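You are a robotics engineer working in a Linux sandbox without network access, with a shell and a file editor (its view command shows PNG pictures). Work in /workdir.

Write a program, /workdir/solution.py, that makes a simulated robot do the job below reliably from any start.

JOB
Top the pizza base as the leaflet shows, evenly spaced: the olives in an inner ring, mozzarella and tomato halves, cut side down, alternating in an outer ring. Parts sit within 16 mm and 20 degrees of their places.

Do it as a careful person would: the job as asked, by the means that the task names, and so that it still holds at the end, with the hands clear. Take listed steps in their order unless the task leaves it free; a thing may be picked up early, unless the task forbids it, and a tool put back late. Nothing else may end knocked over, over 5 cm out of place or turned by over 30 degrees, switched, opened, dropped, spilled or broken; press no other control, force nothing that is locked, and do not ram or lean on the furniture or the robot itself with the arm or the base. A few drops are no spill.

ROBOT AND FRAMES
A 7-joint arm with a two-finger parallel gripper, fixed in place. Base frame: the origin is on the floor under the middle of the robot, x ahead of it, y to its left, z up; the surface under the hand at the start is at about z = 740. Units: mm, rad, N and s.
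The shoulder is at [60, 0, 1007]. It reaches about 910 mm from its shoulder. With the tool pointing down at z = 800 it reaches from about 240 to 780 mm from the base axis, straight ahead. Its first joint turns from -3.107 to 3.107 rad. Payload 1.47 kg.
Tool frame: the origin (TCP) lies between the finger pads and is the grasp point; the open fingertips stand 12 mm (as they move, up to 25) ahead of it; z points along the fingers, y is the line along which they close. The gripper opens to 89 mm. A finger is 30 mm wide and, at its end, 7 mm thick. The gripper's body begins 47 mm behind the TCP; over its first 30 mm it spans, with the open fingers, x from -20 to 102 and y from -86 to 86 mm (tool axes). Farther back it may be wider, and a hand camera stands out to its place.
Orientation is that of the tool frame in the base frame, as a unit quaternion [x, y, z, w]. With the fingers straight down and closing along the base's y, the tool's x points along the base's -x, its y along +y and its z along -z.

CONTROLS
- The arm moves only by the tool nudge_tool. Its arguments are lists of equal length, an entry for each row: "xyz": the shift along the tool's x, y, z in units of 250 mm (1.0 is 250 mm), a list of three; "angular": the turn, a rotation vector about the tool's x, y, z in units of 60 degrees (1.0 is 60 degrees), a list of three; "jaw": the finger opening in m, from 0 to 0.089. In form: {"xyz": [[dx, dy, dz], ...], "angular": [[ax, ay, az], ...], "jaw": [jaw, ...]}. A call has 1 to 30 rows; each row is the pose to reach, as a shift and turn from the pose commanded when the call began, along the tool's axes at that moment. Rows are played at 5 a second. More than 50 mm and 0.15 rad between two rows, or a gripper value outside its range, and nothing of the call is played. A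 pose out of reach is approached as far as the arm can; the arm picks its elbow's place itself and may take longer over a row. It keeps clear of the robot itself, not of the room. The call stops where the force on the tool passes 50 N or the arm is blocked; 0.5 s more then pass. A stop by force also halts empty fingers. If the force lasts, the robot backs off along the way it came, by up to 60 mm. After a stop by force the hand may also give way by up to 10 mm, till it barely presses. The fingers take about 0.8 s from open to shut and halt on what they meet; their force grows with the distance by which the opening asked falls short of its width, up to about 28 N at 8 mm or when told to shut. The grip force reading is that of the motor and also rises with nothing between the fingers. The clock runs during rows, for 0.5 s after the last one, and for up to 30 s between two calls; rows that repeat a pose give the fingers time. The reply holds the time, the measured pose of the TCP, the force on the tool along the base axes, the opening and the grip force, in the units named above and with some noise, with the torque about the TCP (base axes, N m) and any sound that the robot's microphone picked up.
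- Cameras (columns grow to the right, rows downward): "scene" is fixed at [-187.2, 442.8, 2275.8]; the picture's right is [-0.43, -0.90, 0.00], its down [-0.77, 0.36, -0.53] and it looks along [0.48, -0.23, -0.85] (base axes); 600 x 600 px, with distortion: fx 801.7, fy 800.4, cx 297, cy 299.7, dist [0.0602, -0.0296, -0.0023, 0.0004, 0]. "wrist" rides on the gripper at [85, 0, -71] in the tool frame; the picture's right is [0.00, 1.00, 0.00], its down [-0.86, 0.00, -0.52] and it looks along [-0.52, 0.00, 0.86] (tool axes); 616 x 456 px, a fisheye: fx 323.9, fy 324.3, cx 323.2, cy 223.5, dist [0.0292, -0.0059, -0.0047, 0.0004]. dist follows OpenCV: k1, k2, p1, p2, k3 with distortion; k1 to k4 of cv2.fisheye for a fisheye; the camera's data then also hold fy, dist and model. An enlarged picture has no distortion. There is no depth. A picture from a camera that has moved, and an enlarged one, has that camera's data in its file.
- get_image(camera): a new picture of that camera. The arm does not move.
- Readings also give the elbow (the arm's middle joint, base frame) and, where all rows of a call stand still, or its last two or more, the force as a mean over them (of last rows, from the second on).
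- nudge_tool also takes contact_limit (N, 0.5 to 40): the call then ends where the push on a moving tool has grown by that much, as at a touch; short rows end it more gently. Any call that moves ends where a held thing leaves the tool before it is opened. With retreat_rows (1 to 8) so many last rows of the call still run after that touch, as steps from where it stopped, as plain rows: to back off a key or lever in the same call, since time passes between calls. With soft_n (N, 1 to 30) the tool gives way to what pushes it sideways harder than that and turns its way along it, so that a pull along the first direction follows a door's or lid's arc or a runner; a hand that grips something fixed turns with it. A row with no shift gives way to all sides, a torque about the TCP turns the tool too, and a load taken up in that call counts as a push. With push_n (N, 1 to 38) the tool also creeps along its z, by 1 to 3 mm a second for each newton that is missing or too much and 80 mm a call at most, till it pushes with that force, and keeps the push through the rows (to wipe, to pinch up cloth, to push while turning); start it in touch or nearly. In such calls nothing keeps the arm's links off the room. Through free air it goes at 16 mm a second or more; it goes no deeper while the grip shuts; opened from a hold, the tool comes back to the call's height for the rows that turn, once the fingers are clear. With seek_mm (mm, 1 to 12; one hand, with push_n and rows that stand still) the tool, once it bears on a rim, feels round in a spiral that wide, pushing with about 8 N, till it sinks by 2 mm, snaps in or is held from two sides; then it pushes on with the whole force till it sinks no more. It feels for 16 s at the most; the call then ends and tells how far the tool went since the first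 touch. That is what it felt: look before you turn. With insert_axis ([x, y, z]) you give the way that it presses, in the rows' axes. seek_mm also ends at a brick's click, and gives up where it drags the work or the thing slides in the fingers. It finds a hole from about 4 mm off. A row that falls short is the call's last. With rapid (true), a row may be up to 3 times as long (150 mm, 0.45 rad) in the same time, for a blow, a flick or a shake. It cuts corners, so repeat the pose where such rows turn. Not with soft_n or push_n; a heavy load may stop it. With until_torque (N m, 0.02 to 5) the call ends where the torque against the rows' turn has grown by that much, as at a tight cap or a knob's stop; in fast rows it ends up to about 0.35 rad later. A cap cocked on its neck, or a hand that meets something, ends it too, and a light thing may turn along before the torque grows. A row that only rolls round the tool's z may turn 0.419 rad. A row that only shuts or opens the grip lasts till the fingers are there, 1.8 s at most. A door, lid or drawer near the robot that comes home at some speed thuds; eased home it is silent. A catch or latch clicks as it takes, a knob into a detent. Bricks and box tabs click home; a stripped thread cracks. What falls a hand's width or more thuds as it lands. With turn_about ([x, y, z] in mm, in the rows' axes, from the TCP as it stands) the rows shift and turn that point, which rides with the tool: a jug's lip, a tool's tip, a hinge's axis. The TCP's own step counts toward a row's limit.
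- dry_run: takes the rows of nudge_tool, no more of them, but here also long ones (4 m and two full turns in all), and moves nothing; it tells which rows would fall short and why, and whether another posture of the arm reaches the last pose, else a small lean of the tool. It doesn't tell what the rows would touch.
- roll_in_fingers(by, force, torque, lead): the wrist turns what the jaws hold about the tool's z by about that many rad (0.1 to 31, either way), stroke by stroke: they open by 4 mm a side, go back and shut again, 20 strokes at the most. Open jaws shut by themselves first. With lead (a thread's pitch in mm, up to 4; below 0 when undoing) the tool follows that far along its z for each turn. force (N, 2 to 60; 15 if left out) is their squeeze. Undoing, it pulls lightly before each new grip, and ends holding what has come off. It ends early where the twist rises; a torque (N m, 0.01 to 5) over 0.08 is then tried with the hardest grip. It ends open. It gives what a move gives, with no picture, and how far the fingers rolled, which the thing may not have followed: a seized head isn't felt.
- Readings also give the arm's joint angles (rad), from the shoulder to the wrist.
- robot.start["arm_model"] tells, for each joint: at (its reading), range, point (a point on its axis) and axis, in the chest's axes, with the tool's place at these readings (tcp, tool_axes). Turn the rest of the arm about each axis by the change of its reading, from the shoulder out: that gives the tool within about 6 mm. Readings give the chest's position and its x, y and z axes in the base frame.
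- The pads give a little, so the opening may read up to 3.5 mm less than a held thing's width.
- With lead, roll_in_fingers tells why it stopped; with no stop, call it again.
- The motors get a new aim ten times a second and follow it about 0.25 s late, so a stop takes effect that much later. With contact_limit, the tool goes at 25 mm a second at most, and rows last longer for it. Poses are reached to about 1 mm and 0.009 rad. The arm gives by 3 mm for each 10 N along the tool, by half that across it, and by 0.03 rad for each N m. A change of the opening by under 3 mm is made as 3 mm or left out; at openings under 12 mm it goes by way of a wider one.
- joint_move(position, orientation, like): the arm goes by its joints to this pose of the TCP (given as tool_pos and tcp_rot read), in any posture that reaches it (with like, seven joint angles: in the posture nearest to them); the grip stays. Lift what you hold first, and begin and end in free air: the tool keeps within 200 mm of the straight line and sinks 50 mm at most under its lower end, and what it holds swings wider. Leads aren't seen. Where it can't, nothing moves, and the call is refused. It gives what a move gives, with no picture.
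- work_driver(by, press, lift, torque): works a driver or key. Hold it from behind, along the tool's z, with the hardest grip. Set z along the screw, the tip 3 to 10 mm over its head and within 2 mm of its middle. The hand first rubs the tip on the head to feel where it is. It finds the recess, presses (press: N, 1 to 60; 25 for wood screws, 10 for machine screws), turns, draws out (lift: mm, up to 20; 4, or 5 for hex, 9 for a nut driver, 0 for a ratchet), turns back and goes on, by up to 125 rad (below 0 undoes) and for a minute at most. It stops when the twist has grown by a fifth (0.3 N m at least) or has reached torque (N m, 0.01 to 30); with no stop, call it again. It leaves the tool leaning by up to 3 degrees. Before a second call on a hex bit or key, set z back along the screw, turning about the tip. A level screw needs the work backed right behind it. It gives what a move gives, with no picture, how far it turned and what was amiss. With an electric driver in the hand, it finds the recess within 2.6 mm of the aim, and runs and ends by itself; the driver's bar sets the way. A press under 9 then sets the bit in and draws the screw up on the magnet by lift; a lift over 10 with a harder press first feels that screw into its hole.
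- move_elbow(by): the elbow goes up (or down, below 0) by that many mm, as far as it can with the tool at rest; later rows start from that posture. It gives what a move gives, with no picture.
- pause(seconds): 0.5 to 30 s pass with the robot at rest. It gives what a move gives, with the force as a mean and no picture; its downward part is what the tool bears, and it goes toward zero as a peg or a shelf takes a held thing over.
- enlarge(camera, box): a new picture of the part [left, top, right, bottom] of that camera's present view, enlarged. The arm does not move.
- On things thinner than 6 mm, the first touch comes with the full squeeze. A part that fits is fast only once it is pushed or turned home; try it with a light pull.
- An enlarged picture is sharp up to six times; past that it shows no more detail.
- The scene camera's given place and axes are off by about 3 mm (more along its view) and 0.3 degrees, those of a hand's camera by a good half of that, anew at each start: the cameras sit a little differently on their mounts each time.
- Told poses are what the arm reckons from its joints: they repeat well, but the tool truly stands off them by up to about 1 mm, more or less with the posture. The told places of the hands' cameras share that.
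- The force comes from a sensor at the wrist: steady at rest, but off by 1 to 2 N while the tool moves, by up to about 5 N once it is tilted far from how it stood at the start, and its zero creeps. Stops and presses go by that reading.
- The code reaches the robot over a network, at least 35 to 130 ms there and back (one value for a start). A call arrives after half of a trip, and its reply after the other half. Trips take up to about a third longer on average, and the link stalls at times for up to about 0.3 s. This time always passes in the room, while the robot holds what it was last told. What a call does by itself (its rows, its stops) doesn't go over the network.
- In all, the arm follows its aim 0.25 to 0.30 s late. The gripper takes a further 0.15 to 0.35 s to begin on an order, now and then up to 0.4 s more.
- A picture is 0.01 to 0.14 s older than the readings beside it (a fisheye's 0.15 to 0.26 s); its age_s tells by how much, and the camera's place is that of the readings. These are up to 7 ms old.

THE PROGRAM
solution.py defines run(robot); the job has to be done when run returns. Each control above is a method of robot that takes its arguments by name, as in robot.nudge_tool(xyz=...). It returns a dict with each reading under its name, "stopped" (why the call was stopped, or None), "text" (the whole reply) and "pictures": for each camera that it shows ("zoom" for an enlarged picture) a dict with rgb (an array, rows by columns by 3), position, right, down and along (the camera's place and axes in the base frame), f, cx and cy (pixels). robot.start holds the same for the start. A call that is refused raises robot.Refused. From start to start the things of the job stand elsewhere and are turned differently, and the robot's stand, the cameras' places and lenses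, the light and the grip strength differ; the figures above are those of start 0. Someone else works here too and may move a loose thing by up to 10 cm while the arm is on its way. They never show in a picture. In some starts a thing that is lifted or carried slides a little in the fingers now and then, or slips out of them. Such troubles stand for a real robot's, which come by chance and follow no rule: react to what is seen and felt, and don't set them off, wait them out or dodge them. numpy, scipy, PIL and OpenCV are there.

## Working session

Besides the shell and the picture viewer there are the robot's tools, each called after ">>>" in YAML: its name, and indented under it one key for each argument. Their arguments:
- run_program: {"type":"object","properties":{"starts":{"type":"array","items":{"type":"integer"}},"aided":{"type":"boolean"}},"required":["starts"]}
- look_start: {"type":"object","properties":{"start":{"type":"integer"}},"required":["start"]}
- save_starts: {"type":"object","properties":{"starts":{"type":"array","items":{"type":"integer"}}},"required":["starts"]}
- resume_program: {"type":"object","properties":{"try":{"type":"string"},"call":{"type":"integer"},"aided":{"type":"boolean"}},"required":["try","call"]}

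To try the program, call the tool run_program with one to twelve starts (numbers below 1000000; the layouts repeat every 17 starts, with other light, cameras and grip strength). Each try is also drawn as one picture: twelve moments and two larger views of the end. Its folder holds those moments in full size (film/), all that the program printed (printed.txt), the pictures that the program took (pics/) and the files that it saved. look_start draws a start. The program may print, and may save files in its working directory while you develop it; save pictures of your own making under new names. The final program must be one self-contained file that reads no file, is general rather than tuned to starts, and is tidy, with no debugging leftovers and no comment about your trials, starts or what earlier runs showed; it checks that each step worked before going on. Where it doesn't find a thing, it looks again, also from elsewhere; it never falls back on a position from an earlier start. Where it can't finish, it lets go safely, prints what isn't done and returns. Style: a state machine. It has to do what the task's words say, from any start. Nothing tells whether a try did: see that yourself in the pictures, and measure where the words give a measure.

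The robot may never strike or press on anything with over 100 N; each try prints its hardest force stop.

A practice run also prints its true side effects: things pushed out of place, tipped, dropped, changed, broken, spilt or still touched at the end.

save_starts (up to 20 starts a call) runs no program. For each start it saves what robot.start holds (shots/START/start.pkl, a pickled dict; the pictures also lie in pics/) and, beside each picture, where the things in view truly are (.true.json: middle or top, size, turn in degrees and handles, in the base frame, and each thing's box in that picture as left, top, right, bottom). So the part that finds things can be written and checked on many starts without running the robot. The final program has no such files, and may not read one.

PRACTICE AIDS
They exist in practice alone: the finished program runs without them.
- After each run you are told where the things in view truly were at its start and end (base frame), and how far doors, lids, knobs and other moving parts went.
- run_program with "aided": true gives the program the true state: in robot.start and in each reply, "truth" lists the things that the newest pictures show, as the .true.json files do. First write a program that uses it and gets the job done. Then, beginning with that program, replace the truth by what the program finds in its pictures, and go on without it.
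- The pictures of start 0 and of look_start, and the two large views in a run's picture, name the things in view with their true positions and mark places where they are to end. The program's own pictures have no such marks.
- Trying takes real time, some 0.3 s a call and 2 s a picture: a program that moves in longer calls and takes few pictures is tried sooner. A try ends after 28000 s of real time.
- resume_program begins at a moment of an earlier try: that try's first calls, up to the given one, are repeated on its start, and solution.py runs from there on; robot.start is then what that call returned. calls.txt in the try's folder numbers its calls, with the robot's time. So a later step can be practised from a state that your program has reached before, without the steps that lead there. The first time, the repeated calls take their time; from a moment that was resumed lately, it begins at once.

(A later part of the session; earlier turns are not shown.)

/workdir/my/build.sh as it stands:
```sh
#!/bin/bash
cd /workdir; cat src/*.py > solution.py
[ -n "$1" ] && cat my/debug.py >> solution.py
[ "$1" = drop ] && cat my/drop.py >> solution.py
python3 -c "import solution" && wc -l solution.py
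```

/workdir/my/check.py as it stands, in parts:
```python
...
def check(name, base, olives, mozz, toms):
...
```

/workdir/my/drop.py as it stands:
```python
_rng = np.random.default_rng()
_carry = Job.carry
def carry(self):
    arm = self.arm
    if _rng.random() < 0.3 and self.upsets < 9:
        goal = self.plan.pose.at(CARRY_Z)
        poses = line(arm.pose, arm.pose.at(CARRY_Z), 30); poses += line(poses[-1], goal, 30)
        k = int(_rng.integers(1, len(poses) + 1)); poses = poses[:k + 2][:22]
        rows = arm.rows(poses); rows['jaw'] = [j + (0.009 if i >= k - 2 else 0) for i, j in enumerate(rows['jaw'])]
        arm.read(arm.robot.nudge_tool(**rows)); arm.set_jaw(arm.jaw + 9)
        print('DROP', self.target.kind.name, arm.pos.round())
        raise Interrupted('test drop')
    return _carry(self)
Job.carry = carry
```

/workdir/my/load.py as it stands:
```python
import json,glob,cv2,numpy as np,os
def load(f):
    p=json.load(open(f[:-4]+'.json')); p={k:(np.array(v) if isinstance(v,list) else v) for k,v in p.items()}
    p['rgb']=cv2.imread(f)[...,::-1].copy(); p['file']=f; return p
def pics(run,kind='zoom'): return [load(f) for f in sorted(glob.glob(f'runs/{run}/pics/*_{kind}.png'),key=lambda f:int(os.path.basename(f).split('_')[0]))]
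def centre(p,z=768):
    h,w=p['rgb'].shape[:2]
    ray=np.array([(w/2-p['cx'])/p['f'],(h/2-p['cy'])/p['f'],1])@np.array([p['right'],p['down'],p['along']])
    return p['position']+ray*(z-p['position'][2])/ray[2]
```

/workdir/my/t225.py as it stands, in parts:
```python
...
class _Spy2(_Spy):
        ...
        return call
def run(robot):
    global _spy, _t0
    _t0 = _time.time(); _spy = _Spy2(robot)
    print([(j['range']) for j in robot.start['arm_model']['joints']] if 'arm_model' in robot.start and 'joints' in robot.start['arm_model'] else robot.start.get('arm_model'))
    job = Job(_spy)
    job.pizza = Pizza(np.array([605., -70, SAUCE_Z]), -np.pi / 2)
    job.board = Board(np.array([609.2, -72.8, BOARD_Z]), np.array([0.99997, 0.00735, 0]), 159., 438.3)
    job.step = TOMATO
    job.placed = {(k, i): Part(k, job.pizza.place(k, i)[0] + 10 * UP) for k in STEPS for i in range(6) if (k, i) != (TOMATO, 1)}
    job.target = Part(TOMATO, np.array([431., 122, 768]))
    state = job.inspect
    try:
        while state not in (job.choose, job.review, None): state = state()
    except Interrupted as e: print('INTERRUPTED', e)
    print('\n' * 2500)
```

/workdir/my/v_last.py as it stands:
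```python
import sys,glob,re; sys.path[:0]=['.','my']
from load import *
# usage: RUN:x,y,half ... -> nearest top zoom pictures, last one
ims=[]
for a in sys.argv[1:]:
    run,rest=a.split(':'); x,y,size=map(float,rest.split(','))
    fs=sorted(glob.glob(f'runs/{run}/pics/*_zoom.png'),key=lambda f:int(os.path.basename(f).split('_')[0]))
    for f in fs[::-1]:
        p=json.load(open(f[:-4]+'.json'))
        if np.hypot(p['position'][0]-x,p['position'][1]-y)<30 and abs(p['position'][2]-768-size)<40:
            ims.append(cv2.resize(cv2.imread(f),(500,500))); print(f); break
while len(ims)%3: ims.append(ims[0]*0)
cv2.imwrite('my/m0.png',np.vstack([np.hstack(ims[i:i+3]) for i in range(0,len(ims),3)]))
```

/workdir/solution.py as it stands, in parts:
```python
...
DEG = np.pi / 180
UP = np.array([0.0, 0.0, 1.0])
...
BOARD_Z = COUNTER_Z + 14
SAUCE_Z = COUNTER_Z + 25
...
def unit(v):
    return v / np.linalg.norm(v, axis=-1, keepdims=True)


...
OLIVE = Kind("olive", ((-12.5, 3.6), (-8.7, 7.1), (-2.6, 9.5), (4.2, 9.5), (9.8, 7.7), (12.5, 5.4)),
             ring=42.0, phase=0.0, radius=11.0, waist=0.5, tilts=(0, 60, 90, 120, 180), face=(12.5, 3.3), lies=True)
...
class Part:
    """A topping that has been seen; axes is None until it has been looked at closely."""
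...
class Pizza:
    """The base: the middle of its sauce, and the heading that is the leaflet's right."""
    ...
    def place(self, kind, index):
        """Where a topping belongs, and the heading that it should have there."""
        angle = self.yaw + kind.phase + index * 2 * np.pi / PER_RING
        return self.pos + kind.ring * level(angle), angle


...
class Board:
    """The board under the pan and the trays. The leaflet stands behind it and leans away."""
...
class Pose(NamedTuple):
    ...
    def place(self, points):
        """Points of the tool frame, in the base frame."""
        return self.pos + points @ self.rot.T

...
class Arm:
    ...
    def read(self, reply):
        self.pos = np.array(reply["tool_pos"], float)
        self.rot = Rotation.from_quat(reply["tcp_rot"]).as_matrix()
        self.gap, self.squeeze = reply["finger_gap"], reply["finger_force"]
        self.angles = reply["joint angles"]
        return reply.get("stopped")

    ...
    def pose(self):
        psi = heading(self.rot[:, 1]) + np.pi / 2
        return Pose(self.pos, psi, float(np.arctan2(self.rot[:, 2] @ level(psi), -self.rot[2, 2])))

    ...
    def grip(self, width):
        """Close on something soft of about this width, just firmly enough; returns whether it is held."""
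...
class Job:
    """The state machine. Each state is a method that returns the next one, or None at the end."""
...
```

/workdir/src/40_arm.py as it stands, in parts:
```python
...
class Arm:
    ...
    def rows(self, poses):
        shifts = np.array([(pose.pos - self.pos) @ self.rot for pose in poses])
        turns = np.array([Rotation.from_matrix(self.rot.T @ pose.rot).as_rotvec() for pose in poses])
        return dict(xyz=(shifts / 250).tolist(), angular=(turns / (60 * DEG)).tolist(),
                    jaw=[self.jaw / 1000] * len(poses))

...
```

>>> resume_program:
  try: "032_start225"
  call: 589

```text
start 225: the program ran to its end; ended at 894 s after 7 calls; force stops 0; side effects: topping tomato2 is still touched; picture: runs/039_start225/film.png
truly, at the start (base frame, mm): pizza base middle [605.0, -70.0, 764.0], turned -90.0 degrees; black olive middle [577.0, -289.0, 767.0], turned -90.0 degrees; black olive middle [573.0, -348.0, 767.0], turned -23.0 degrees; black olive middle [577.0, -409.0, 767.0], turned 44.0 degrees; black olive middle [633.0, -291.0, 767.0], turned 111.0 degrees; black olive middle [637.0, -352.0, 767.0], turned 178.0 degrees; black olive middle [634.0, -409.0, 767.0], turned -115.0 degrees; mozzarella ball middle [655.0, 270.0, 769.0], turned -90.0 degrees; mozzarella ball middle [651.0, 212.0, 769.0], turned -23.0 degrees; mozzarella ball middle [655.0, 151.0, 769.0], turned 44.0 degrees; mozzarella ball middle [711.0, 269.0, 769.0], turned 111.0 degrees; mozzarella ball middle [715.0, 208.0, 769.0], turned 178.0 degrees; mozzarella ball middle [711.0, 151.0, 769.0], turned -115.0 degrees; cherry tomato half middle [431.0, 262.0, 756.0], turned -166.0 degrees; cherry tomato half middle [475.0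, 196.0, 768.0], turned -90.0 degrees; cherry tomato half middle [430.0, 121.0, 756.0], turned -49.0 degrees
truly, at the end (base frame, mm): pizza base middle [605.0, -70.0, 764.0], turned -90.0 degrees; black olive middle [607.0, -112.0, 774.0], turned -90.0 degrees; black olive middle [607.0, -31.0, 774.0], turned 90.0 degrees; black olive middle [644.0, -51.0, 774.0], turned 30.0 degrees; black olive middle [569.0, -51.0, 774.0], turned 150.0 degrees; black olive middle [571.0, -93.0, 774.0], turned -150.0 degrees; black olive middle [642.0, -93.0, 774.0], turned -30.0 degrees; mozzarella ball middle [651.0, 5.0, 776.0], turned -114.0 degrees; mozzarella ball middle [650.0, -146.0, 776.0], turned -63.0 degrees; mozzarella ball middle [695.0, -72.0, 776.0], turned 8.0 degrees; mozzarella ball middle [563.0, -148.0, 776.0], turned 57.0 degrees; mozzarella ball middle [562.0, 6.0, 776.0], turned 124.0 degrees; mozzarella ball middle [518.0, -72.0, 776.0], turned -174.0 degrees; cherry tomato half middle [605.0, -159.0, 775.0], turned -72.0 degrees; cherry tomato half middle [529.0, -115.0, 775.0], turned -141.0 degrees; cherry tomato half middle [415.0, 0.0, 962.0], turned -41.0 degrees
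```

```bash
cd /workdir; grep -v '^$' $(ls -d runs/*_start225 | tail -1)/printed.txt | cut -c1-200 | head -40
```

```text
         pause 0 [375.1, 33.1, 831.8] q [2.042, -1.653, -1.302, 2.47, 1.707, -1.651, -3.058] elbow [237.9, -238.1, 997.1]
         nudge_tool 3 [374.2, 34.9, 890.9] q [2.072, -1.518, -1.168, 2.391, 1.895, -1.655, -3.063] elbow [241.9, -233.2, 1043.0]
    REFUSED joint_move it found no way there; nothing moved q [2.072, -1.518, -1.168, 2.391, 1.895, -1.655, -3.063] pos [374.2, 34.9, 890.9]
         nudge_tool 10 [419.4, -0.7, 980.8] q [2.026, -0.841, -1.374, 1.937, 2.314, -1.47, -2.281] elbow [198.9, -167.1, 1209.9]
         joint_move 0 [634.4, 248.7, 1175.7] q [1.993, -0.749, -1.389, 1.963, 2.258, 0.267, -2.152] elbow [186.0, -154.1, 1227.9]
         joint_move 0 [419.7, -0.0, 979.8] q [-0.005, -0.379, 0.003, 2.379, 0.002, 1.143, 0.002] elbow [0.1, 0.0, 1298.8]
bent False True
```

```bash
cd /workdir; my/build.sh; awk 'length>120' solution.py | wc -l; python3 -m pyflakes solution.py 2>&1 | head; cp solution.py my/final_v3.py; md5sum solution.py; diff my/final_v2.py solution.py; cat my/check.py
```

```text
1356 solution.py
0
python3.13: No module named pyflakes
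fd474e12e16502685281d8be2ad884c7  solution.py
662a663,665
> READY = Pose(np.array([420.0, 0.0, 980.0]), 0.0)
> 
> 
692a696
>         self.angles = reply["joint angles"]
703a708,712
>     @property
>     def bent_back(self):
>         """A wrist like this soon runs out of room."""
>         return self.angles[5] < -0.3
> 
731a741,742
>         if self.bent_back and not self.holding:
>             self.unwind()
767a779,796
>     def swing(self, pos=READY.pos, rot=READY.rot, like=EASY_POSTURE):
>         """Go by the joints to a pose, in a posture like this one; returns whether there was a way."""
>         try:
>             self.read(self.robot.joint_move(position=pos.tolist(), like=like,
>                                             orientation=Rotation.from_matrix(rot).as_quat().tolist()))
>         except self.robot.Refused:
>             return False
>         return True
> 
>     def straighten_wrist(self):
>         """Turn the wrist's middle joint alone, until the hand is about in line with the forearm."""
>         model, angles = self.robot.start["arm_model"], [*self.angles[:5], 0.2, self.angles[6]]
>         pos, rot = np.array(model["tcp"]), np.transpose(model["tool_axes"])
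>         for angle, at, point, axis in reversed(list(zip(angles, model["at"], model["point"], model["axis"]))):
>             spin = turn((angle - at) * np.array(axis))
>             pos, rot = point + spin @ (pos - point), spin @ rot
>         self.swing(pos + self.robot.start["chest position"], rot, angles)
> 
772,780c801,805
<         ready = Pose(np.array([420.0, 0.0, 980.0]), 0.0)
<         for _ in range(3):
<             try:
<                 self.read(self.robot.joint_move(position=ready.pos.tolist(), like=EASY_POSTURE,
<                                                 orientation=Rotation.from_matrix(ready.rot).as_quat().tolist()))
<                 return
<             except self.robot.Refused:                              # there may be a way from a little farther on
<                 self.follow(line(self.pose, ready)[:3])
<         raise Interrupted("the arm found no way to an easy posture")
---
>         if self.pos[2] < CARRY_Z + 45 or not self.swing():
>             self.follow(line(self.pose, READY))
>             if self.bent_back:
>                 self.straighten_wrist()
>             self.swing()
1037a1063,1064
>                 if isinstance(trouble, FellShort) and state in (self.pick, self.carry):
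>                     self.failures.append(self.plan.grip.pose)
1161a1189,1190
>         if not self.can_follow(self.plan):
>             return self.retry("from this posture, the joints would run out of room")
import numpy as np
def wrap(a): return (a+180)%360-180
def check(name, base, olives, mozz, toms):
    bx,by,yaw=base; out=[]
    for label,parts,r,ph,z0 in (('olive',olives,42,0,774),('mozz',mozz,88,30,776),('tom',toms,88,0,775)):
        ds=[];as_=[];ks=[]
        for x,y,z,t in parts:
            ang=yaw+ph+60*np.arange(6)
            d=np.hypot(bx+r*np.cos(np.radians(ang))-x,by+r*np.sin(np.radians(ang))-y)
            k=d.argmin(); ks.append(k); ds.append(np.hypot(d[k],z-z0))
            e=abs(wrap(t-ang[k])); as_.append(e if label=='olive' else min(e,180-e))
        out.append(f"{label}: {len(set(ks))} places, worst {max(ds):.1f} mm"+('' if label=='tom' else f", {max(as_):.0f} deg"))
    print(name,' | '.join(out))
```

>>> run_program:
  starts: [242,240,244,234,238,230]

```text
start 242: the program ran to its end; ended at 928 s after 586 calls; force stops 0; side effects: none; picture: runs/040_start242/film.png
truly, at the start (base frame, mm): pizza base middle [605.0, -70.0, 764.0], turned -90.0 degrees; black olive middle [577.0, -290.0, 767.0], turned -90.0 degrees; black olive middle [573.0, -348.0, 767.0], turned -23.0 degrees; black olive middle [577.0, -409.0, 767.0], turned 44.0 degrees; black olive middle [633.0, -292.0, 767.0], turned 111.0 degrees; black olive middle [637.0, -352.0, 767.0], turned 178.0 degrees; black olive middle [634.0, -409.0, 767.0], turned -115.0 degrees; mozzarella ball middle [655.0, 270.0, 769.0], turned -90.0 degrees; mozzarella ball middle [651.0, 212.0, 769.0], turned -23.0 degrees; mozzarella ball middle [655.0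, 151.0, 769.0], turned 44.0 degrees; mozzarella ball middle [711.0, 269.0, 769.0], turned 111.0 degrees; mozzarella ball middle [715.0, 208.0, 769.0], turned 178.0 degrees; mozzarella ball middle [711.0, 150.0, 769.0], turned -115.0 degrees; cherry tomato half middle [431.0, 262.0, 756.0], turned -166.0 degrees; cherry tomato half middle [475.0, 196.0, 768.0], turned -90.0 degrees; cherry tomato half middle [431.0, 121.0, 756.0], turned -49.0 degrees
truly, at the end (base frame, mm): pizza base middle [605.0, -70.0, 764.0], turned -90.0 degrees; black olive middle [602.0, -27.0, 774.0], turned 90.0 degrees; black olive middle [603.0, -115.0, 774.0], turned -90.0 degrees; black olive middle [639.0, -49.0, 774.0], turned 30.0 degrees; black olive middle [568.0, -50.0, 774.0], turned 150.0 degrees; black olive middle [569.0, -90.0, 774.0], turned -150.0 degrees; black olive middle [640.0, -91.0, 774.0], turned -30.0 degrees; mozzarella ball middle [560.0, -145.0, 776.0], turned -125.0 degrees; mozzarella ball middle [561.0, 5.0, 776.0], turned -54.0 degrees; mozzarella ball middle [648.0, -148.0, 776.0], turned -56.0 degrees; mozzarella ball middle [648.0, 7.0, 776.0], turned 50.0 degrees; mozzarella ball middle [693.0, -70.0, 776.0], turned -179.0 degrees; mozzarella ball middle [516.0, -71.0, 776.0], turned -176.0 degrees; cherry tomato half middle [679.0, -26.0, 775.0], turned -59.0 degrees; cherry tomato half middle [528.0, -27.0, 775.0], turned -119.0 degrees; cherry tomato half middle [524.0, -113.0, 775.0], turned 33.0 degrees
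The pizza is topped.

start 240: the program ran to its end; ended at 976 s after 608 calls; force stops 0; side effects: none; picture: runs/040_start240/film.png
truly, at the start (base frame, mm): pizza base middle [605.0, -70.0, 764.0], turned -90.0 degrees; black olive middle [577.0, -289.0, 767.0], turned -90.0 degrees; black olive middle [573.0, -348.0, 767.0], turned -23.0 degrees; black olive middle [577.0, -409.0, 767.0], turned 44.0 degrees; black olive middle [633.0, -291.0, 767.0], turned 111.0 degrees; black olive middle [637.0, -352.0, 767.0], turned 178.0 degrees; black olive middle [634.0, -409.0, 767.0], turned -115.0 degrees; mozzarella ball middle [655.0, 270.0, 769.0], turned -90.0 degrees; mozzarella ball middle [651.0, 212.0, 769.0], turned -23.0 degrees; mozzarella ball middle [655.0, 151.0, 769.0], turned 44.0 degrees; mozzarella ball middle [711.0, 269.0, 769.0], turned 111.0 degrees; mozzarella ball middle [715.0, 208.0, 769.0], turned 178.0 degrees; mozzarella ball middle [711.0, 151.0, 769.0], turned -115.0 degrees; cherry tomato half middle [504.0, 209.0, 768.0], turned 101.0 degrees; cherry tomato half middle [431.0, 229.0, 756.0], turned 24.0 degrees; cherry tomato half middle [411.0, 145.0, 750.0], turned -132.0 degrees
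truly, at the end (base frame, mm): pizza base middle [605.0, -70.0, 764.0], turned -90.0 degrees; black olive middle [606.0, -113.0, 774.0], turned -90.0 degrees; black olive middle [605.0, -29.0, 774.0], turned 90.0 degrees; black olive middle [643.0, -51.0, 774.0], turned 31.0 degrees; black olive middle [569.0, -51.0, 774.0], turned 150.0 degrees; black olive middle [569.0, -93.0, 774.0], turned -149.0 degrees; black olive middle [641.0, -93.0, 774.0], turned -30.0 degrees; mozzarella ball middle [695.0, -72.0, 776.0], turned -176.0 degrees; mozzarella ball middle [561.0, 5.0, 776.0], turned -59.0 degrees; mozzarella ball middle [563.0, -147.0, 776.0], turned 61.0 degrees; mozzarella ball middle [652.0, 5.0, 776.0], turned 56.0 degrees; mozzarella ball middle [650.0, -148.0, 776.0], turned 121.0 degrees; mozzarella ball middle [520.0, -72.0, 776.0], turned -178.0 degrees; cherry tomato half middle [528.0, -115.0, 775.0], turned 55.0 degrees; cherry tomato half middle [680.0, -26.0, 775.0], turned 104.0 degrees; cherry tomato half middle [529.0, -28.0, 775.0], turned 61.0 degrees
The pizza is topped.

start 244: the program ran to its end; ended at 887 s after 597 calls; force stops 0; side effects: none; picture: runs/040_start244/film.png
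truly, at the start (base frame, mm): pizza base middle [605.0, -120.0, 764.0], turned -90.0 degrees; black olive middle [577.0, -339.0, 767.0], turned -90.0 degrees; black olive middle [573.0, -398.0, 767.0], turned -23.0 degrees; black olive middle [577.0, -459.0, 767.0], turned 44.0 degrees; black olive middle [633.0, -341.0, 767.0], turned 111.0 degrees; black olive middle [637.0, -402.0, 767.0], turned 178.0 degrees; black olive middle [634.0, -459.0, 767.0], turned -115.0 degrees; mozzarella ball middle [655.0, 220.0, 769.0], turned -90.0 degrees; mozzarella ball middle [651.0, 162.0, 769.0], turned -23.0 degrees; mozzarella ball middle [655.0, 101.0, 769.0], turned 44.0 degrees; mozzarella ball middle [711.0, 219.0, 769.0], turned 111.0 degrees; mozzarella ball middle [715.0, 158.0, 769.0], turned 178.0 degrees; mozzarella ball middle [711.0, 101.0, 769.0], turned -115.0 degrees; cherry tomato half middle [499.0, 220.0, 768.0], turned -90.0 degrees; cherry tomato half middle [429.0, 216.0, 756.0], turned -147.0 degrees; cherry tomato half middle [399.0, 102.0, 750.0], turned 73.0 degrees
truly, at the end (base frame, mm): pizza base middle [605.0, -120.0, 764.0], turned -90.0 degrees; black olive middle [604.0, -78.0, 774.0], turned 90.0 degrees; black olive middle [642.0, -142.0, 774.0], turned -30.0 degrees; black olive middle [641.0, -99.0, 774.0], turned 30.0 degrees; black olive middle [567.0, -99.0, 774.0], turned 150.0 degrees; black olive middle [568.0, -141.0, 774.0], turned -150.0 degrees; black olive middle [605.0, -162.0, 774.0], turned -90.0 degrees; mozzarella ball middle [649.0, -43.0, 776.0], turned -120.0 degrees; mozzarella ball middle [560.0, -43.0, 776.0], turned -60.0 degrees; mozzarella ball middle [560.0, -196.0, 776.0], turned 66.0 degrees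; mozzarella ball middle [648.0, -196.0, 776.0], turned 116.0 degrees; mozzarella ball middle [693.0, -120.0, 776.0], turned 179.0 degrees; mozzarella ball middle [517.0, -120.0, 776.0], turned -176.0 degrees; cherry tomato half middle [529.0, -163.0, 775.0], turned -142.0 degrees; cherry tomato half middle [680.0, -76.0, 775.0], turned -51.0 degrees; cherry tomato half middle [529.0, -76.0, 775.0], turned 41.0 degrees
olive: from this posture, the joints would run out of room
olive: from this posture, the joints would run out of room
olive: from this posture, the joints would run out of room
The pizza is topped.

start 234: the program ran to its end; ended at 909 s after 611 calls; force stops 0; side effects: none; picture: runs/040_start234/film.png
truly, at the start (base frame, mm): pizza base middle [605.0, -120.0, 764.0], turned -90.0 degrees; black olive middle [577.0, -339.0, 767.0], turned -90.0 degrees; black olive middle [573.0, -398.0, 767.0], turned -23.0 degrees; black olive middle [577.0, -459.0, 767.0], turned 44.0 degrees; black olive middle [633.0, -341.0, 767.0], turned 111.0 degrees; black olive middle [637.0, -402.0, 767.0], turned 178.0 degrees; black olive middle [634.0, -459.0, 767.0], turned -115.0 degrees; mozzarella ball middle [655.0, 220.0, 769.0], turned -90.0 degrees; mozzarella ball middle [651.0, 162.0, 769.0], turned -23.0 degrees; mozzarella ball middle [655.0, 101.0, 769.0], turned 44.0 degrees; mozzarella ball middle [711.0, 219.0, 769.0], turned 111.0 degrees; mozzarella ball middle [715.0, 158.0, 769.0], turned 178.0 degrees; mozzarella ball middle [711.0, 101.0, 769.0], turned -115.0 degrees; cherry tomato half middle [428.0, 207.0, 750.0], turned 169.0 degrees; cherry tomato half middle [418.0, 147.0, 750.0], turned 51.0 degrees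; cherry tomato half middle [430.0, 86.0, 756.0], turned 92.0 degrees
truly, at the end (base frame, mm): pizza base middle [605.0, -120.0, 764.0], turned -90.0 degrees; black olive middle [605.0, -78.0, 774.0], turned 90.0 degrees; black olive middle [641.0, -142.0, 774.0], turned -30.0 degrees; black olive middle [641.0, -99.0, 774.0], turned 30.0 degrees; black olive middle [569.0, -99.0, 774.0], turned 150.0 degrees; black olive middle [568.0, -141.0, 774.0], turned -151.0 degrees; black olive middle [604.0, -163.0, 774.0], turned -90.0 degrees; mozzarella ball middle [649.0, -43.0, 776.0], turned -120.0 degrees; mozzarella ball middle [650.0, -196.0, 776.0], turned -62.0 degrees; mozzarella ball middle [694.0, -119.0, 776.0], turned 8.0 degrees; mozzarella ball middle [561.0, -43.0, 776.0], turned 120.0 degrees; mozzarella ball middle [561.0, -196.0, 776.0], turned 62.0 degrees; mozzarella ball middle [517.0, -119.0, 776.0], turned -177.0 degrees; cherry tomato half middle [529.0, -76.0, 775.0], turned 140.0 degrees; cherry tomato half middle [605.0, -207.0, 775.0], turned 36.0 degrees; cherry tomato half middle [681.0, -75.0, 775.0], turned 178.0 degrees
olive: from this posture, the joints would run out of room
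olive: from this posture, the joints would run out of room
The pizza is topped.

start 238: the program ran to its end; ended at 853 s after 562 calls; force stops 0; side effects: none; picture: runs/040_start238/film.png
truly, at the start (base frame, mm): pizza base middle [646.0, 30.0, 764.0], turned 18.0 degrees; black olive middle [627.0, -189.0, 767.0], turned -90.0 degrees; black olive middle [623.0, -248.0, 767.0], turned -23.0 degrees; black olive middle [627.0, -309.0, 767.0], turned 44.0 degrees; black olive middle [683.0, -191.0, 767.0], turned 111.0 degrees; black olive middle [687.0, -252.0, 767.0], turned 178.0 degrees; black olive middle [684.0, -309.0, 767.0], turned -115.0 degrees; mozzarella ball middle [705.0, 370.0, 769.0], turned -90.0 degrees; mozzarella ball middle [701.0, 312.0, 769.0], turned -23.0 degrees; mozzarella ball middle [705.0, 251.0, 769.0], turned 44.0 degrees; mozzarella ball middle [761.0, 369.0, 769.0], turned 111.0 degrees; mozzarella ball middle [765.0, 308.0, 769.0], turned 178.0 degrees; mozzarella ball middle [761.0, 251.0, 769.0], turned -115.0 degrees; cherry tomato half middle [549.0, 370.0, 768.0], turned -90.0 degrees; cherry tomato half middle [481.0, 358.0, 756.0], turned 54.0 degrees; cherry tomato half middle [465.0, 268.0, 750.0], turned 161.0 degrees
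truly, at the end (base frame, mm): pizza base middle [646.0, 30.0, 764.0], turned 18.0 degrees; black olive middle [638.0, -12.0, 774.0], turned -102.0 degrees; black olive middle [654.0, 70.0, 774.0], turned 78.0 degrees; black olive middle [687.0, 43.0, 774.0], turned 17.0 degrees; black olive middle [615.0, 58.0, 774.0], turned 138.0 degrees; black olive middle [607.0, 16.0, 774.0], turned -162.0 degrees; black olive middle [677.0, 2.0, 774.0], turned -42.0 degrees; mozzarella ball middle [706.0, 95.0, 776.0], turned -132.0 degrees; mozzarella ball middle [619.0, 115.0, 776.0], turned -74.0 degrees; mozzarella ball middle [732.0, 12.0, 776.0], turned -9.0 degrees; mozzarella ball middle [673.0, -54.0, 776.0], turned 103.0 degrees; mozzarella ball middle [559.0, 49.0, 776.0], turned 170.0 degrees; mozzarella ball middle [588.0, -35.0, 776.0], turned -133.0 degrees; cherry tomato half middle [663.0, 117.0, 775.0], turned -113.0 degrees; cherry tomato half middle [730.0, 56.0, 775.0], turned 146.0 degrees; cherry tomato half middle [580.0, 89.0, 775.0], turned 131.0 degrees
The pizza is topped.

start 230: the program ran to its end; ended at 997 s after 646 calls; force stops 0; side effects: none; picture: runs/040_start230/film.png
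truly, at the start (base frame, mm): pizza base middle [605.0, -70.0, 764.0], turned -90.0 degrees; black olive middle [577.0, -289.0, 767.0], turned -90.0 degrees; black olive middle [573.0, -348.0, 767.0], turned -23.0 degrees; black olive middle [577.0, -409.0, 767.0], turned 44.0 degrees; black olive middle [633.0, -291.0, 767.0], turned 111.0 degrees; black olive middle [637.0, -352.0, 767.0], turned 178.0 degrees; black olive middle [634.0, -409.0, 767.0], turned -115.0 degrees; mozzarella ball middle [655.0, 270.0, 769.0], turned -90.0 degrees; mozzarella ball middle [651.0, 212.0, 769.0], turned -23.0 degrees; mozzarella ball middle [655.0, 151.0, 769.0], turned 44.0 degrees; mozzarella ball middle [711.0, 269.0, 769.0], turned 111.0 degrees; mozzarella ball middle [715.0, 208.0, 769.0], turned 178.0 degrees; mozzarella ball middle [711.0, 151.0, 769.0], turned -115.0 degrees; cherry tomato half middle [493.0, 204.0, 768.0], turned -71.0 degrees; cherry tomato half middle [420.0, 264.0, 752.0], turned 80.0 degrees; cherry tomato half middle [430.0, 169.0, 756.0], turned 96.0 degrees
truly, at the end (base frame, mm): pizza base middle [605.0, -70.0, 764.0], turned -90.0 degrees; black olive middle [605.0, -112.0, 774.0], turned -90.0 degrees; black olive middle [642.0, -47.0, 774.0], turned 30.0 degrees; black olive middle [606.0, -27.0, 774.0], turned 90.0 degrees; black olive middle [570.0, -49.0, 774.0], turned 150.0 degrees; black olive middle [569.0, -90.0, 774.0], turned -150.0 degrees; black olive middle [642.0, -90.0, 774.0], turned -30.0 degrees; mozzarella ball middle [693.0, -68.0, 776.0], turned 179.0 degrees; mozzarella ball middle [651.0, -147.0, 776.0], turned -63.0 degrees; mozzarella ball middle [519.0, -69.0, 776.0], turned 5.0 degrees; mozzarella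 ball middle [561.0, 8.0, 776.0], turned 118.0 degrees; mozzarella ball middle [562.0, -147.0, 776.0], turned 62.0 degrees; mozzarella ball middle [649.0, 8.0, 776.0], turned -117.0 degrees; cherry tomato half middle [530.0, -114.0, 775.0], turned -123.0 degrees; cherry tomato half middle [529.0, -25.0, 775.0], turned 37.0 degrees; cherry tomato half middle [682.0, -25.0, 775.0], turned 157.0 degrees
The pizza is topped.
```

```bash
cd /workdir; md5sum solution.py; cat > /tmp/c40.py <<'E'
import sys; sys.path.insert(0,'my')
from check import check
def P(s,z): return [(*map(float,t.split()[:2]),z,float(t.split()[2])) for t in s.split(';')]
def C(n,b,o,m,t): check(n,b,P(o,774),P(m,776),P(t,775))
C(242,(605,-70,-90),'602 -27 90;603 -115 -90;639 -49 30;568 -50 150;569 -90 -150;640 -91 -30','560 -145 -125;561 5 -54;648 -148 -56;648 7 50;693 -70 -179;516 -71 -176','679 -26 0;528 -27 0;524 -113 0')
C(240,(605,-70,-90),'606 -113 -90;605 -29 90;643 -51 31;569 -51 150;569 -93 -149;641 -93 -30','695 -72 -176;561 5 -59;563 -147 61;652 5 56;650 -148 121;520 -72 -178','528 -115 0;680 -26 0;529 -28 0')
C(244,(605,-120,-90),'604 -78 90;642 -142 -30;641 -99 30;567 -99 150;568 -141 -150;605 -162 -90','649 -43 -120;560 -43 -60;560 -196 66;648 -196 116;693 -120 179;517 -120 -176','529 -163 0;680 -76 0;529 -76 0')
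C(234,(605,-120,-90),'605 -78 90;641 -142 -30;641 -99 30;569 -99 150;568 -141 -151;604 -163 -90','649 -43 -120;650 -196 -62;694 -119 8;561 -43 120;561 -196 62;517 -119 -177','529 -76 0;605 -207 0;681 -75 0')
C(238,(646,30,18),'638 -12 -102;654 70 78;687 43 17;615 58 138;607 16 -162;677 2 -42','706 95 -132;619 115 -74;732 12 -9;673 -54 103;559 49 170;588 -35 -133','663 117 0;730 56 0;580 89 0')
C(230,(605,-70,-90),'605 -112 -90;642 -47 30;606 -27 90;570 -49 150;569 -90 -150;642 -90 -30','693 -68 179;651 -147 -63;519 -69 5;561 8 118;562 -147 62;649 8 -117','530 -114 0;529 -25 0;682 -25 0')
E
python3 /tmp/c40.py; python3 my/v_last.py 040_start242:590,-70,310 040_start240:590,-70,310 040_start244:590,-120,310 040_start234:590,-120,310 040_start238:631,30,310 040_start230:590,-70,310; for r in 244 234; do echo == $r; sed -n 20,110p runs/040_start$r/calls.txt | awk '{printf "%s:%s ", $1, substr($4,1,3)}'; echo; done
```

```text
fd474e12e16502685281d8be2ad884c7  solution.py
242 olive: 6 places, worst 3.6 mm, 0 deg | mozz: 6 places, worst 2.1 mm, 10 deg | tom: 3 places, worst 4.9 mm
240 olive: 6 places, worst 2.6 mm, 1 deg | mozz: 6 places, worst 3.6 mm, 4 deg | tom: 3 places, worst 2.0 mm
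244 olive: 6 places, worst 1.6 mm, 0 deg | mozz: 6 places, worst 1.3 mm, 6 deg | tom: 3 places, worst 1.2 mm
234 olive: 6 places, worst 1.4 mm, 1 deg | mozz: 6 places, worst 1.4 mm, 8 deg | tom: 3 places, worst 1.0 mm
238 olive: 6 places, worst 1.4 mm, 1 deg | mozz: 6 places, worst 1.3 mm, 5 deg | tom: 3 places, worst 1.6 mm
230 olive: 6 places, worst 2.1 mm, 0 deg | mozz: 6 places, worst 2.2 mm, 5 deg | tom: 3 places, worst 1.3 mm
runs/040_start242/pics/639_zoom.png
runs/040_start240/pics/662_zoom.png
runs/040_start244/pics/649_zoom.png
runs/040_start234/pics/664_zoom.png
runs/040_start238/pics/614_zoom.png
runs/040_start230/pics/701_zoom.png
== 244
20:nud 21:enl 22:nud 23:enl 24:nud 25:enl 26:nud 27:enl 28:nud 29:enl 30:nud 31:enl 32:dry 33:dry 34:nud 35:dry 36:enl 37:nud 38:nud 39:nud 40:nud 41:nud 42:nud 43:get 44:nud 45:nud 46:nud 47:nud 48:nud 49:enl 50:nud 51:enl 52:nud 53:enl 54:nud 55:enl 56:nud 57:enl 58:nud 59:enl 60:dry 61:dry 62:nud 63:dry 64:enl 65:nud 66:nud 67:nud 68:nud 69:nud 70:nud 71:get 72:nud 73:nud 74:nud 75:nud 76:nud 77:enl 78:nud 79:enl 80:nud 81:enl 82:nud 83:enl 84:nud 85:enl 86:nud 87:enl 88:dry 89:dry 90:nud 91:dry 92:enl 93:nud 94:nud 95:nud 96:nud 97:nud 98:nud 99:get 100:nud 101:nud 102:nud 103:nud 104:nud 105:enl 106:nud 107:enl 108:nud 109:enl 110:nud 
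== 234
20:nud 21:enl 22:nud 23:enl 24:nud 25:enl 26:nud 27:enl 28:nud 29:enl 30:nud 31:enl 32:dry 33:dry 34:nud 35:dry 36:enl 37:nud 38:nud 39:nud 40:nud 41:nud 42:nud 43:get 44:nud 45:nud 46:nud 47:nud 48:nud 49:enl 50:nud 51:enl 52:nud 53:enl 54:nud 55:enl 56:nud 57:enl 58:nud 59:enl 60:dry 61:dry 62:nud 63:dry 64:enl 65:nud 66:nud 67:nud 68:nud 69:nud 70:nud 71:get 72:nud 73:nud 74:nud 75:nud 76:nud 77:enl 78:nud 79:enl 80:nud 81:enl 82:nud 83:enl 84:nud 85:enl 86:nud 87:enl 88:dry 89:dry 90:nud 91:dry 92:enl 93:nud 94:nud 95:nud 96:nud 97:nud 98:nud 99:get 100:nud 101:nud 102:nud 103:nud 104:nud 105:enl 106:nud 107:enl 108:nud 109:enl 110:nud 
```

View /workdir/my/m0.png

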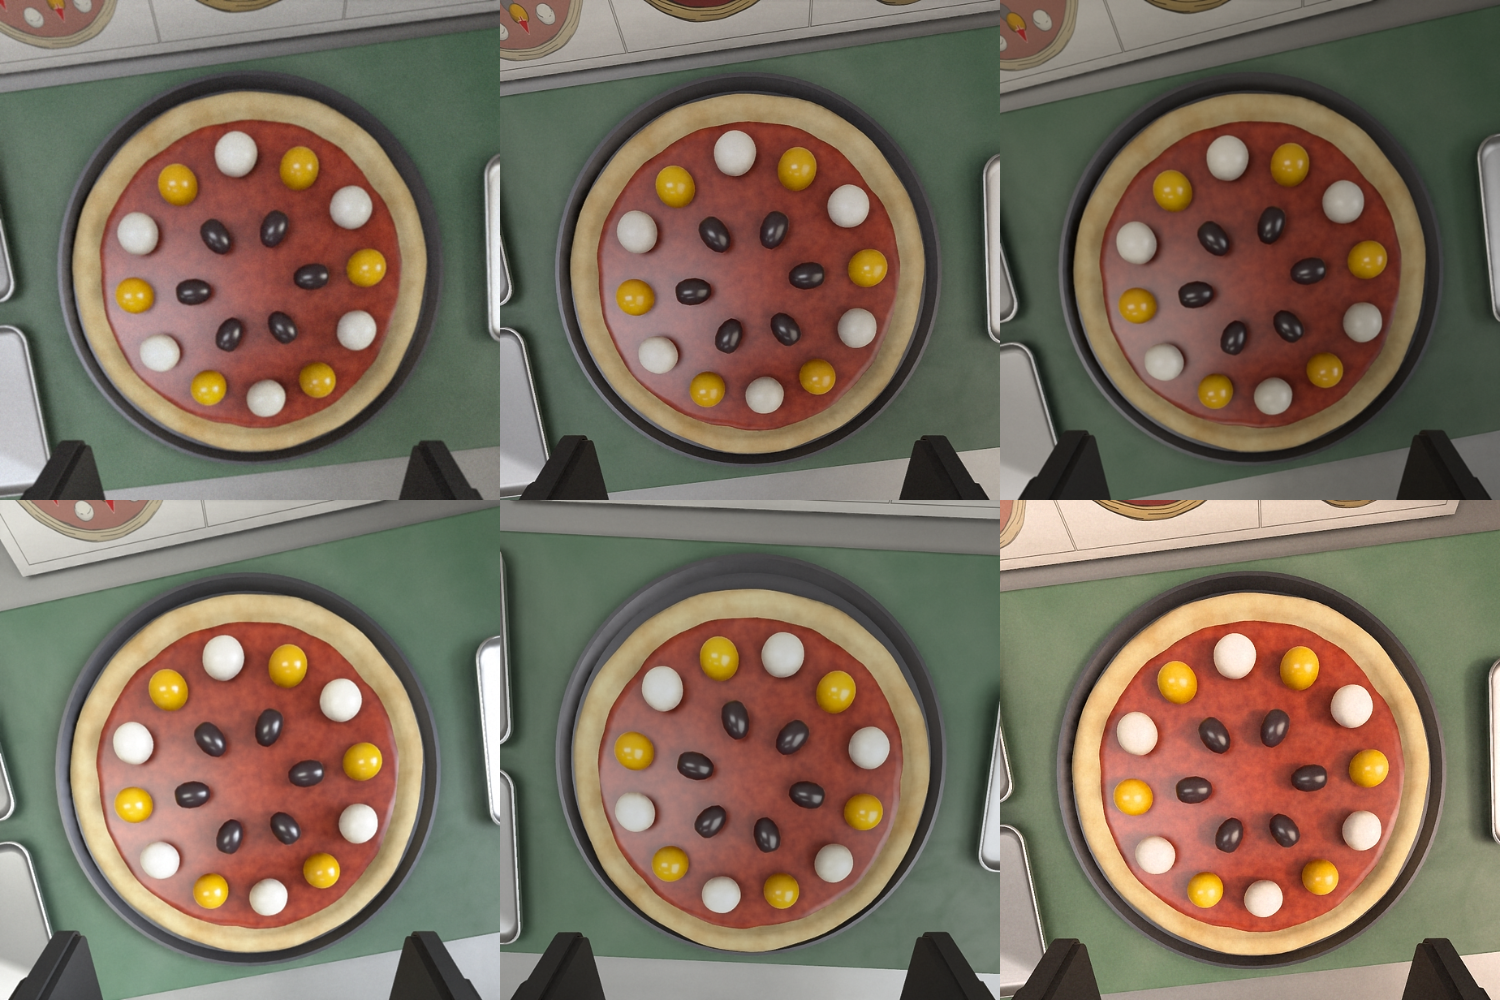

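```bash
cd /workdir; for r in 244 234; do python3 - <<E
L=[l.split() for l in open('runs/040_start$r/calls.txt')]
L=[l for l in L if l and l[0].isdigit()]
for i in range(1,len(L)-2):
    if L[i][3]=='dry_run' and L[i-1][3]=='nudge_tool' and L[i+1][3]=='nudge_tool': print($r, L[i][0], [ (l[0],l[3][:3]) for l in L[i-6:i+8]])
E
done
```

```text
244 175 [('169', 'enl'), ('170', 'nud'), ('171', 'enl'), ('172', 'dry'), ('173', 'dry'), ('174', 'nud'), ('175', 'dry'), ('176', 'nud'), ('177', 'nud'), ('178', 'nud'), ('179', 'enl'), ('180', 'nud'), ('181', 'enl'), ('182', 'nud')]
244 187 [('181', 'enl'), ('182', 'nud'), ('183', 'enl'), ('184', 'dry'), ('185', 'dry'), ('186', 'nud'), ('187', 'dry'), ('188', 'nud'), ('189', 'nud'), ('190', 'nud'), ('191', 'enl'), ('192', 'nud'), ('193', 'enl'), ('194', 'nud')]
244 199 [('193', 'enl'), ('194', 'nud'), ('195', 'enl'), ('196', 'dry'), ('197', 'dry'), ('198', 'nud'), ('199', 'dry'), ('200', 'nud'), ('201', 'nud'), ('202', 'nud'), ('203', 'enl'), ('204', 'nud'), ('205', 'enl'), ('206', 'nud')]
244 211 [('205', 'enl'), ('206', 'nud'), ('207', 'enl'), ('208', 'dry'), ('209', 'dry'), ('210', 'nud'), ('211', 'dry'), ('212', 'nud'), ('213', 'nud'), ('214', 'nud'), ('215', 'nud'), ('216', 'nud'), ('217', 'nud'), ('218', 'nud')]
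234 175 [('169', 'enl'), ('170', 'nud'), ('171', 'enl'), ('172', 'dry'), ('173', 'dry'), ('174', 'nud'), ('175', 'dry'), ('176', 'nud'), ('177', 'nud'), ('178', 'nud'), ('179', 'enl'), ('180', 'nud'), ('181', 'enl'), ('182', 'nud')]
234 187 [('181', 'enl'), ('182', 'nud'), ('183', 'enl'), ('184', 'dry'), ('185', 'dry'), ('186', 'nud'), ('187', 'dry'), ('188', 'nud'), ('189', 'nud'), ('190', 'nud'), ('191', 'enl'), ('192', 'nud'), ('193', 'enl'), ('194', 'nud')]
234 199 [('193', 'enl'), ('194', 'nud'), ('195', 'enl'), ('196', 'dry'), ('197', 'dry'), ('198', 'nud'), ('199', 'dry'), ('200', 'nud'), ('201', 'nud'), ('202', 'nud'), ('203', 'nud'), ('204', 'nud'), ('205', 'nud'), ('206', 'nud')]
```

```bash
cd /workdir; python3 - <<'E'
s=open('my/t225.py').read()
i=s.index('def run(robot):')
s=s[:i]+'''_can = Job.can_follow
def can_follow(self, plan):
    a = self.arm; start, goal = plan.grip.pose, plan.pose
    print('    can_follow from', a.pos.round(), round(a.pose.psi / DEG), 'twist', round(a.pose.twist / DEG), 'grip twist', round(start.twist / DEG), 'goal twist', round(goal.twist / DEG), 'q', a.angles)
    return _can(self, plan)
Job.can_follow = can_follow
def run(robot):
    global _spy, _t0
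    _t0 = _time.time(); _spy = _Spy2(robot)
    job = Job(_spy)
    job.pizza = Pizza(np.array([605., -120, SAUCE_Z]), -np.pi / 2)
    job.board = Board(np.array([609.2, -122.8, BOARD_Z]), np.array([0.99997, 0.00735, 0]), 159., 438.3)
    job.placed = {(OLIVE, i): Part(OLIVE, job.pizza.place(OLIVE, i)[0] + 10 * UP) for i in range(6) if i != 3}
    print([job.pizza.place(OLIVE, i)[0].round() for i in range(6)])
    job.target = Part(OLIVE, np.array([577., -339, 767]))
    state = job.inspect
    try:
        while state not in (job.choose, job.review, job.put_down, None): state = state()
    except Interrupted as e: print('INTERRUPTED', e)
    print('\\n' * 2500)
'''
open('my/t244.py','w').write(s)
E
my/build.sh dbg; cat my/t244.py >> solution.py; python3 -c "import solution"
```

```text
1408 solution.py
```

>>> resume_program:
  try: "040_start244"
  call: 165

```text
start 244: the program ran to its end; ended at 255 s after 14 calls; force stops 0; side effects: none; picture: runs/041_start244/film.png
truly, at the start (base frame, mm): pizza base middle [605.0, -120.0, 764.0], turned -90.0 degrees; black olive middle [577.0, -339.0, 767.0], turned -90.0 degrees; black olive middle [573.0, -398.0, 767.0], turned -23.0 degrees; black olive middle [577.0, -459.0, 767.0], turned 44.0 degrees; black olive middle [633.0, -341.0, 767.0], turned 111.0 degrees; black olive middle [637.0, -402.0, 767.0], turned 178.0 degrees; black olive middle [634.0, -459.0, 767.0], turned -115.0 degrees; mozzarella ball middle [655.0, 220.0, 769.0], turned -90.0 degrees; mozzarella ball middle [651.0, 162.0, 769.0], turned -23.0 degrees; mozzarella ball middle [655.0, 101.0, 769.0], turned 44.0 degrees; mozzarella ball middle [711.0, 219.0, 769.0], turned 111.0 degrees; mozzarella ball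 middle [715.0, 158.0, 769.0], turned 178.0 degrees; mozzarella ball middle [711.0, 101.0, 769.0], turned -115.0 degrees; cherry tomato half middle [499.0, 220.0, 768.0], turned -90.0 degrees; cherry tomato half middle [429.0, 216.0, 756.0], turned -147.0 degrees; cherry tomato half middle [399.0, 102.0, 750.0], turned 73.0 degrees
truly, at the end (base frame, mm): pizza base middle [605.0, -120.0, 764.0], turned -90.0 degrees; black olive middle [577.0, -339.0, 767.0], turned -90.0 degrees; black olive middle [642.0, -142.0, 774.0], turned -30.0 degrees; black olive middle [641.0, -99.0, 774.0], turned 30.0 degrees; black olive middle [567.0, -99.0, 774.0], turned 150.0 degrees; black olive middle [568.0, -141.0, 774.0], turned -150.0 degrees; black olive middle [605.0, -162.0, 774.0], turned -90.0 degrees; mozzarella ball middle [655.0, 220.0, 769.0], turned -90.0 degrees; mozzarella ball middle [651.0, 162.0, 769.0], turned -23.0 degrees; mozzarella ball middle [655.0, 101.0, 769.0], turned 44.0 degrees; mozzarella ball middle [711.0, 219.0, 769.0], turned 111.0 degrees; mozzarella ball middle [715.0, 158.0, 769.0], turned 178.0 degrees; mozzarella ball middle [711.0, 101.0, 769.0], turned -115.0 degrees; cherry tomato half middle [499.0, 220.0, 768.0], turned -90.0 degrees; cherry tomato half middle [429.0, 216.0, 756.0], turned -147.0 degrees; cherry tomato half middle [399.0, 102.0, 750.0], turned 73.0 degrees
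```

```bash
cd /workdir; grep -v '^$' $(ls -d runs/*_start244 | tail -1)/printed.txt | cut -c1-300 | head -40; cp my/final_v3.py solution.py
```

```text
         pause 0 [588.9, -7.1, 832.0] q [-0.29, 0.243, 0.251, 2.314, -0.527, 0.244, 0.649] elbow [179.1, -22.1, 1278.9]
[array([ 605., -162.,  765.]), array([ 641., -141.,  765.]), array([641., -99., 765.]), array([605., -78., 765.]), array([569., -99., 765.]), array([ 569., -141.,  765.])]
[inspect] #2 t=243 real=2 olive [ 577. -339.  767.]
         nudge_tool 8 [531.6, -312.3, 832.5] q [-0.829, 0.33, 0.229, 2.206, -0.169, 0.232, 0.059] elbow [165.9, -98.0, 1267.8]
         nudge_tool 4 [446.1, -400.6, 832.1] q [-1.236, 0.328, 0.41, 2.232, -0.019, 0.241, -0.323] elbow [126.1, -125.9, 1268.9]
         nudge_tool 7 [567.5, -192.7, 831.9] q [-0.504, 0.271, 0.122, 2.278, -0.389, 0.23, 0.501] elbow [176.1, -56.0, 1275.0]
    fit olive [ 577.9 -338.5  765.6] sc 0.84 lean 0 yaw -90 foot 756.1 
    can_follow from [ 568. -193.  832.] -30 twist -12 grip twist -60 goal twist 97 q [-0.504, 0.271, 0.122, 2.278, -0.389, 0.23, 0.501]
    can_follow from [ 568. -193.  832.] -30 twist -12 grip twist -60 goal twist 97 q [-0.504, 0.271, 0.122, 2.278, -0.389, 0.23, 0.501]
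[pick] #10 t=249 real=13 
    plan 5.9 grip 0.4 psi -90 tilt 0 w 19.0 m 5 slack 2.5 held [-0.5 -0.  19. ] stretch 543 -> [605. -78. 765.] psi 90 tilt 0 z 793.5
         nudge_tool 9 [577.8, -339.4, 831.2] q [-0.604, 0.649, 0.03, 1.525, -0.019, 0.976, 1.002] elbow [241.0, -122.9, 1209.0]
    can_follow from [ 578. -339.  831.] -90 twist -60 grip twist -60 goal twist 97 q [-0.604, 0.649, 0.03, 1.525, -0.019, 0.976, 1.002]
      dry would fall short: row 8, 9 (row 8: joint 7 at its end (1 is at the shoulder); short by 7.0 mm and 0.75 rad; another posture of the arm reaches the last pose)
olive: from this posture, the joints would run out of room
      #13 t=253.6 rows 3 lim None z=831.5 F=[-0.3, -0.3, -0.3] jaw 29.0 gap 29.7 sq 0.2 
         nudge_tool 3 [577.9, -339.1, 831.5] q [-0.604, 0.648, 0.03, 1.527, -0.021, 0.974, 1.002] elbow [241.0, -122.9, 1209.0]
         nudge_tool 2 [577.9, -339.1, 831.6] q [-0.609, 0.644, 0.033, 1.534, -0.014, 0.967, 0.995] elbow [240.1, -123.0, 1210.0]
    errs [] sq 0.0 q [-0.609, 0.644, 0.033, 1.534, -0.014, 0.967, 0.995]
```

```bash
cd /workdir; python3 - <<'E'
p='src/40_arm.py'; s=open(p).read()
old='''        return dict(xyz=(shifts / 250).tolist(), angular='''
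new='''        for before, spin in zip(turns, turns[1:]):
            if np.linalg.norm(spin - before) > np.pi:               # past half a turn, go on the same way round
                spin += 2 * np.pi * unit(spin) * np.sign(before @ spin)
        return dict(xyz=(shifts / 250).tolist(), angular='''
assert s.count(old)==1
open(p,'w').write(s.replace(old,new))
E
my/build.sh; cp solution.py my/final_v4.py; my/build.sh dbg; cat my/t244.py >> solution.py; python3 -c "import solution"
```

```text
1359 solution.py
1411 solution.py
```

>>> resume_program:
  try: "040_start244"
  call: 165

```text
start 244: the program ran to its end; ended at 272 s after 21 calls; force stops 0; side effects: topping olive0 is still touched; picture: runs/042_start244/film.png
truly, at the start (base frame, mm): pizza base middle [605.0, -120.0, 764.0], turned -90.0 degrees; black olive middle [577.0, -339.0, 767.0], turned -90.0 degrees; black olive middle [573.0, -398.0, 767.0], turned -23.0 degrees; black olive middle [577.0, -459.0, 767.0], turned 44.0 degrees; black olive middle [633.0, -341.0, 767.0], turned 111.0 degrees; black olive middle [637.0, -402.0, 767.0], turned 178.0 degrees; black olive middle [634.0, -459.0, 767.0], turned -115.0 degrees; mozzarella ball middle [655.0, 220.0, 769.0], turned -90.0 degrees; mozzarella ball middle [651.0, 162.0, 769.0], turned -23.0 degrees; mozzarella ball middle [655.0, 101.0, 769.0], turned 44.0 degrees; mozzarella ball middle [711.0, 219.0, 769.0], turned 111.0 degrees; mozzarella ball middle [715.0, 158.0, 769.0], turned 178.0 degrees; mozzarella ball middle [711.0, 101.0, 769.0], turned -115.0 degrees; cherry tomato half middle [499.0, 220.0, 768.0], turned -90.0 degrees; cherry tomato half middle [429.0, 216.0, 756.0], turned -147.0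 degrees; cherry tomato half middle [399.0, 102.0, 750.0], turned 73.0 degrees
truly, at the end (base frame, mm): pizza base middle [605.0, -120.0, 764.0], turned -90.0 degrees; black olive middle [605.0, -78.0, 813.0], turned 90.0 degrees; black olive middle [642.0, -142.0, 774.0], turned -30.0 degrees; black olive middle [641.0, -99.0, 774.0], turned 30.0 degrees; black olive middle [567.0, -99.0, 774.0], turned 150.0 degrees; black olive middle [568.0, -141.0, 774.0], turned -150.0 degrees; black olive middle [605.0, -162.0, 774.0], turned -90.0 degrees; mozzarella ball middle [655.0, 220.0, 769.0], turned -90.0 degrees; mozzarella ball middle [651.0, 162.0, 769.0], turned -23.0 degrees; mozzarella ball middle [655.0, 101.0, 769.0], turned 44.0 degrees; mozzarella ball middle [711.0, 219.0, 769.0], turned 111.0 degrees; mozzarella ball middle [715.0, 158.0, 769.0], turned 178.0 degrees; mozzarella ball middle [711.0, 101.0, 769.0], turned -115.0 degrees; cherry tomato half middle [499.0, 220.0, 768.0], turned -90.0 degrees; cherry tomato half middle [429.0, 216.0, 756.0], turned -147.0 degrees; cherry tomato half middle [399.0, 102.0, 750.0], turned 73.0 degrees
```

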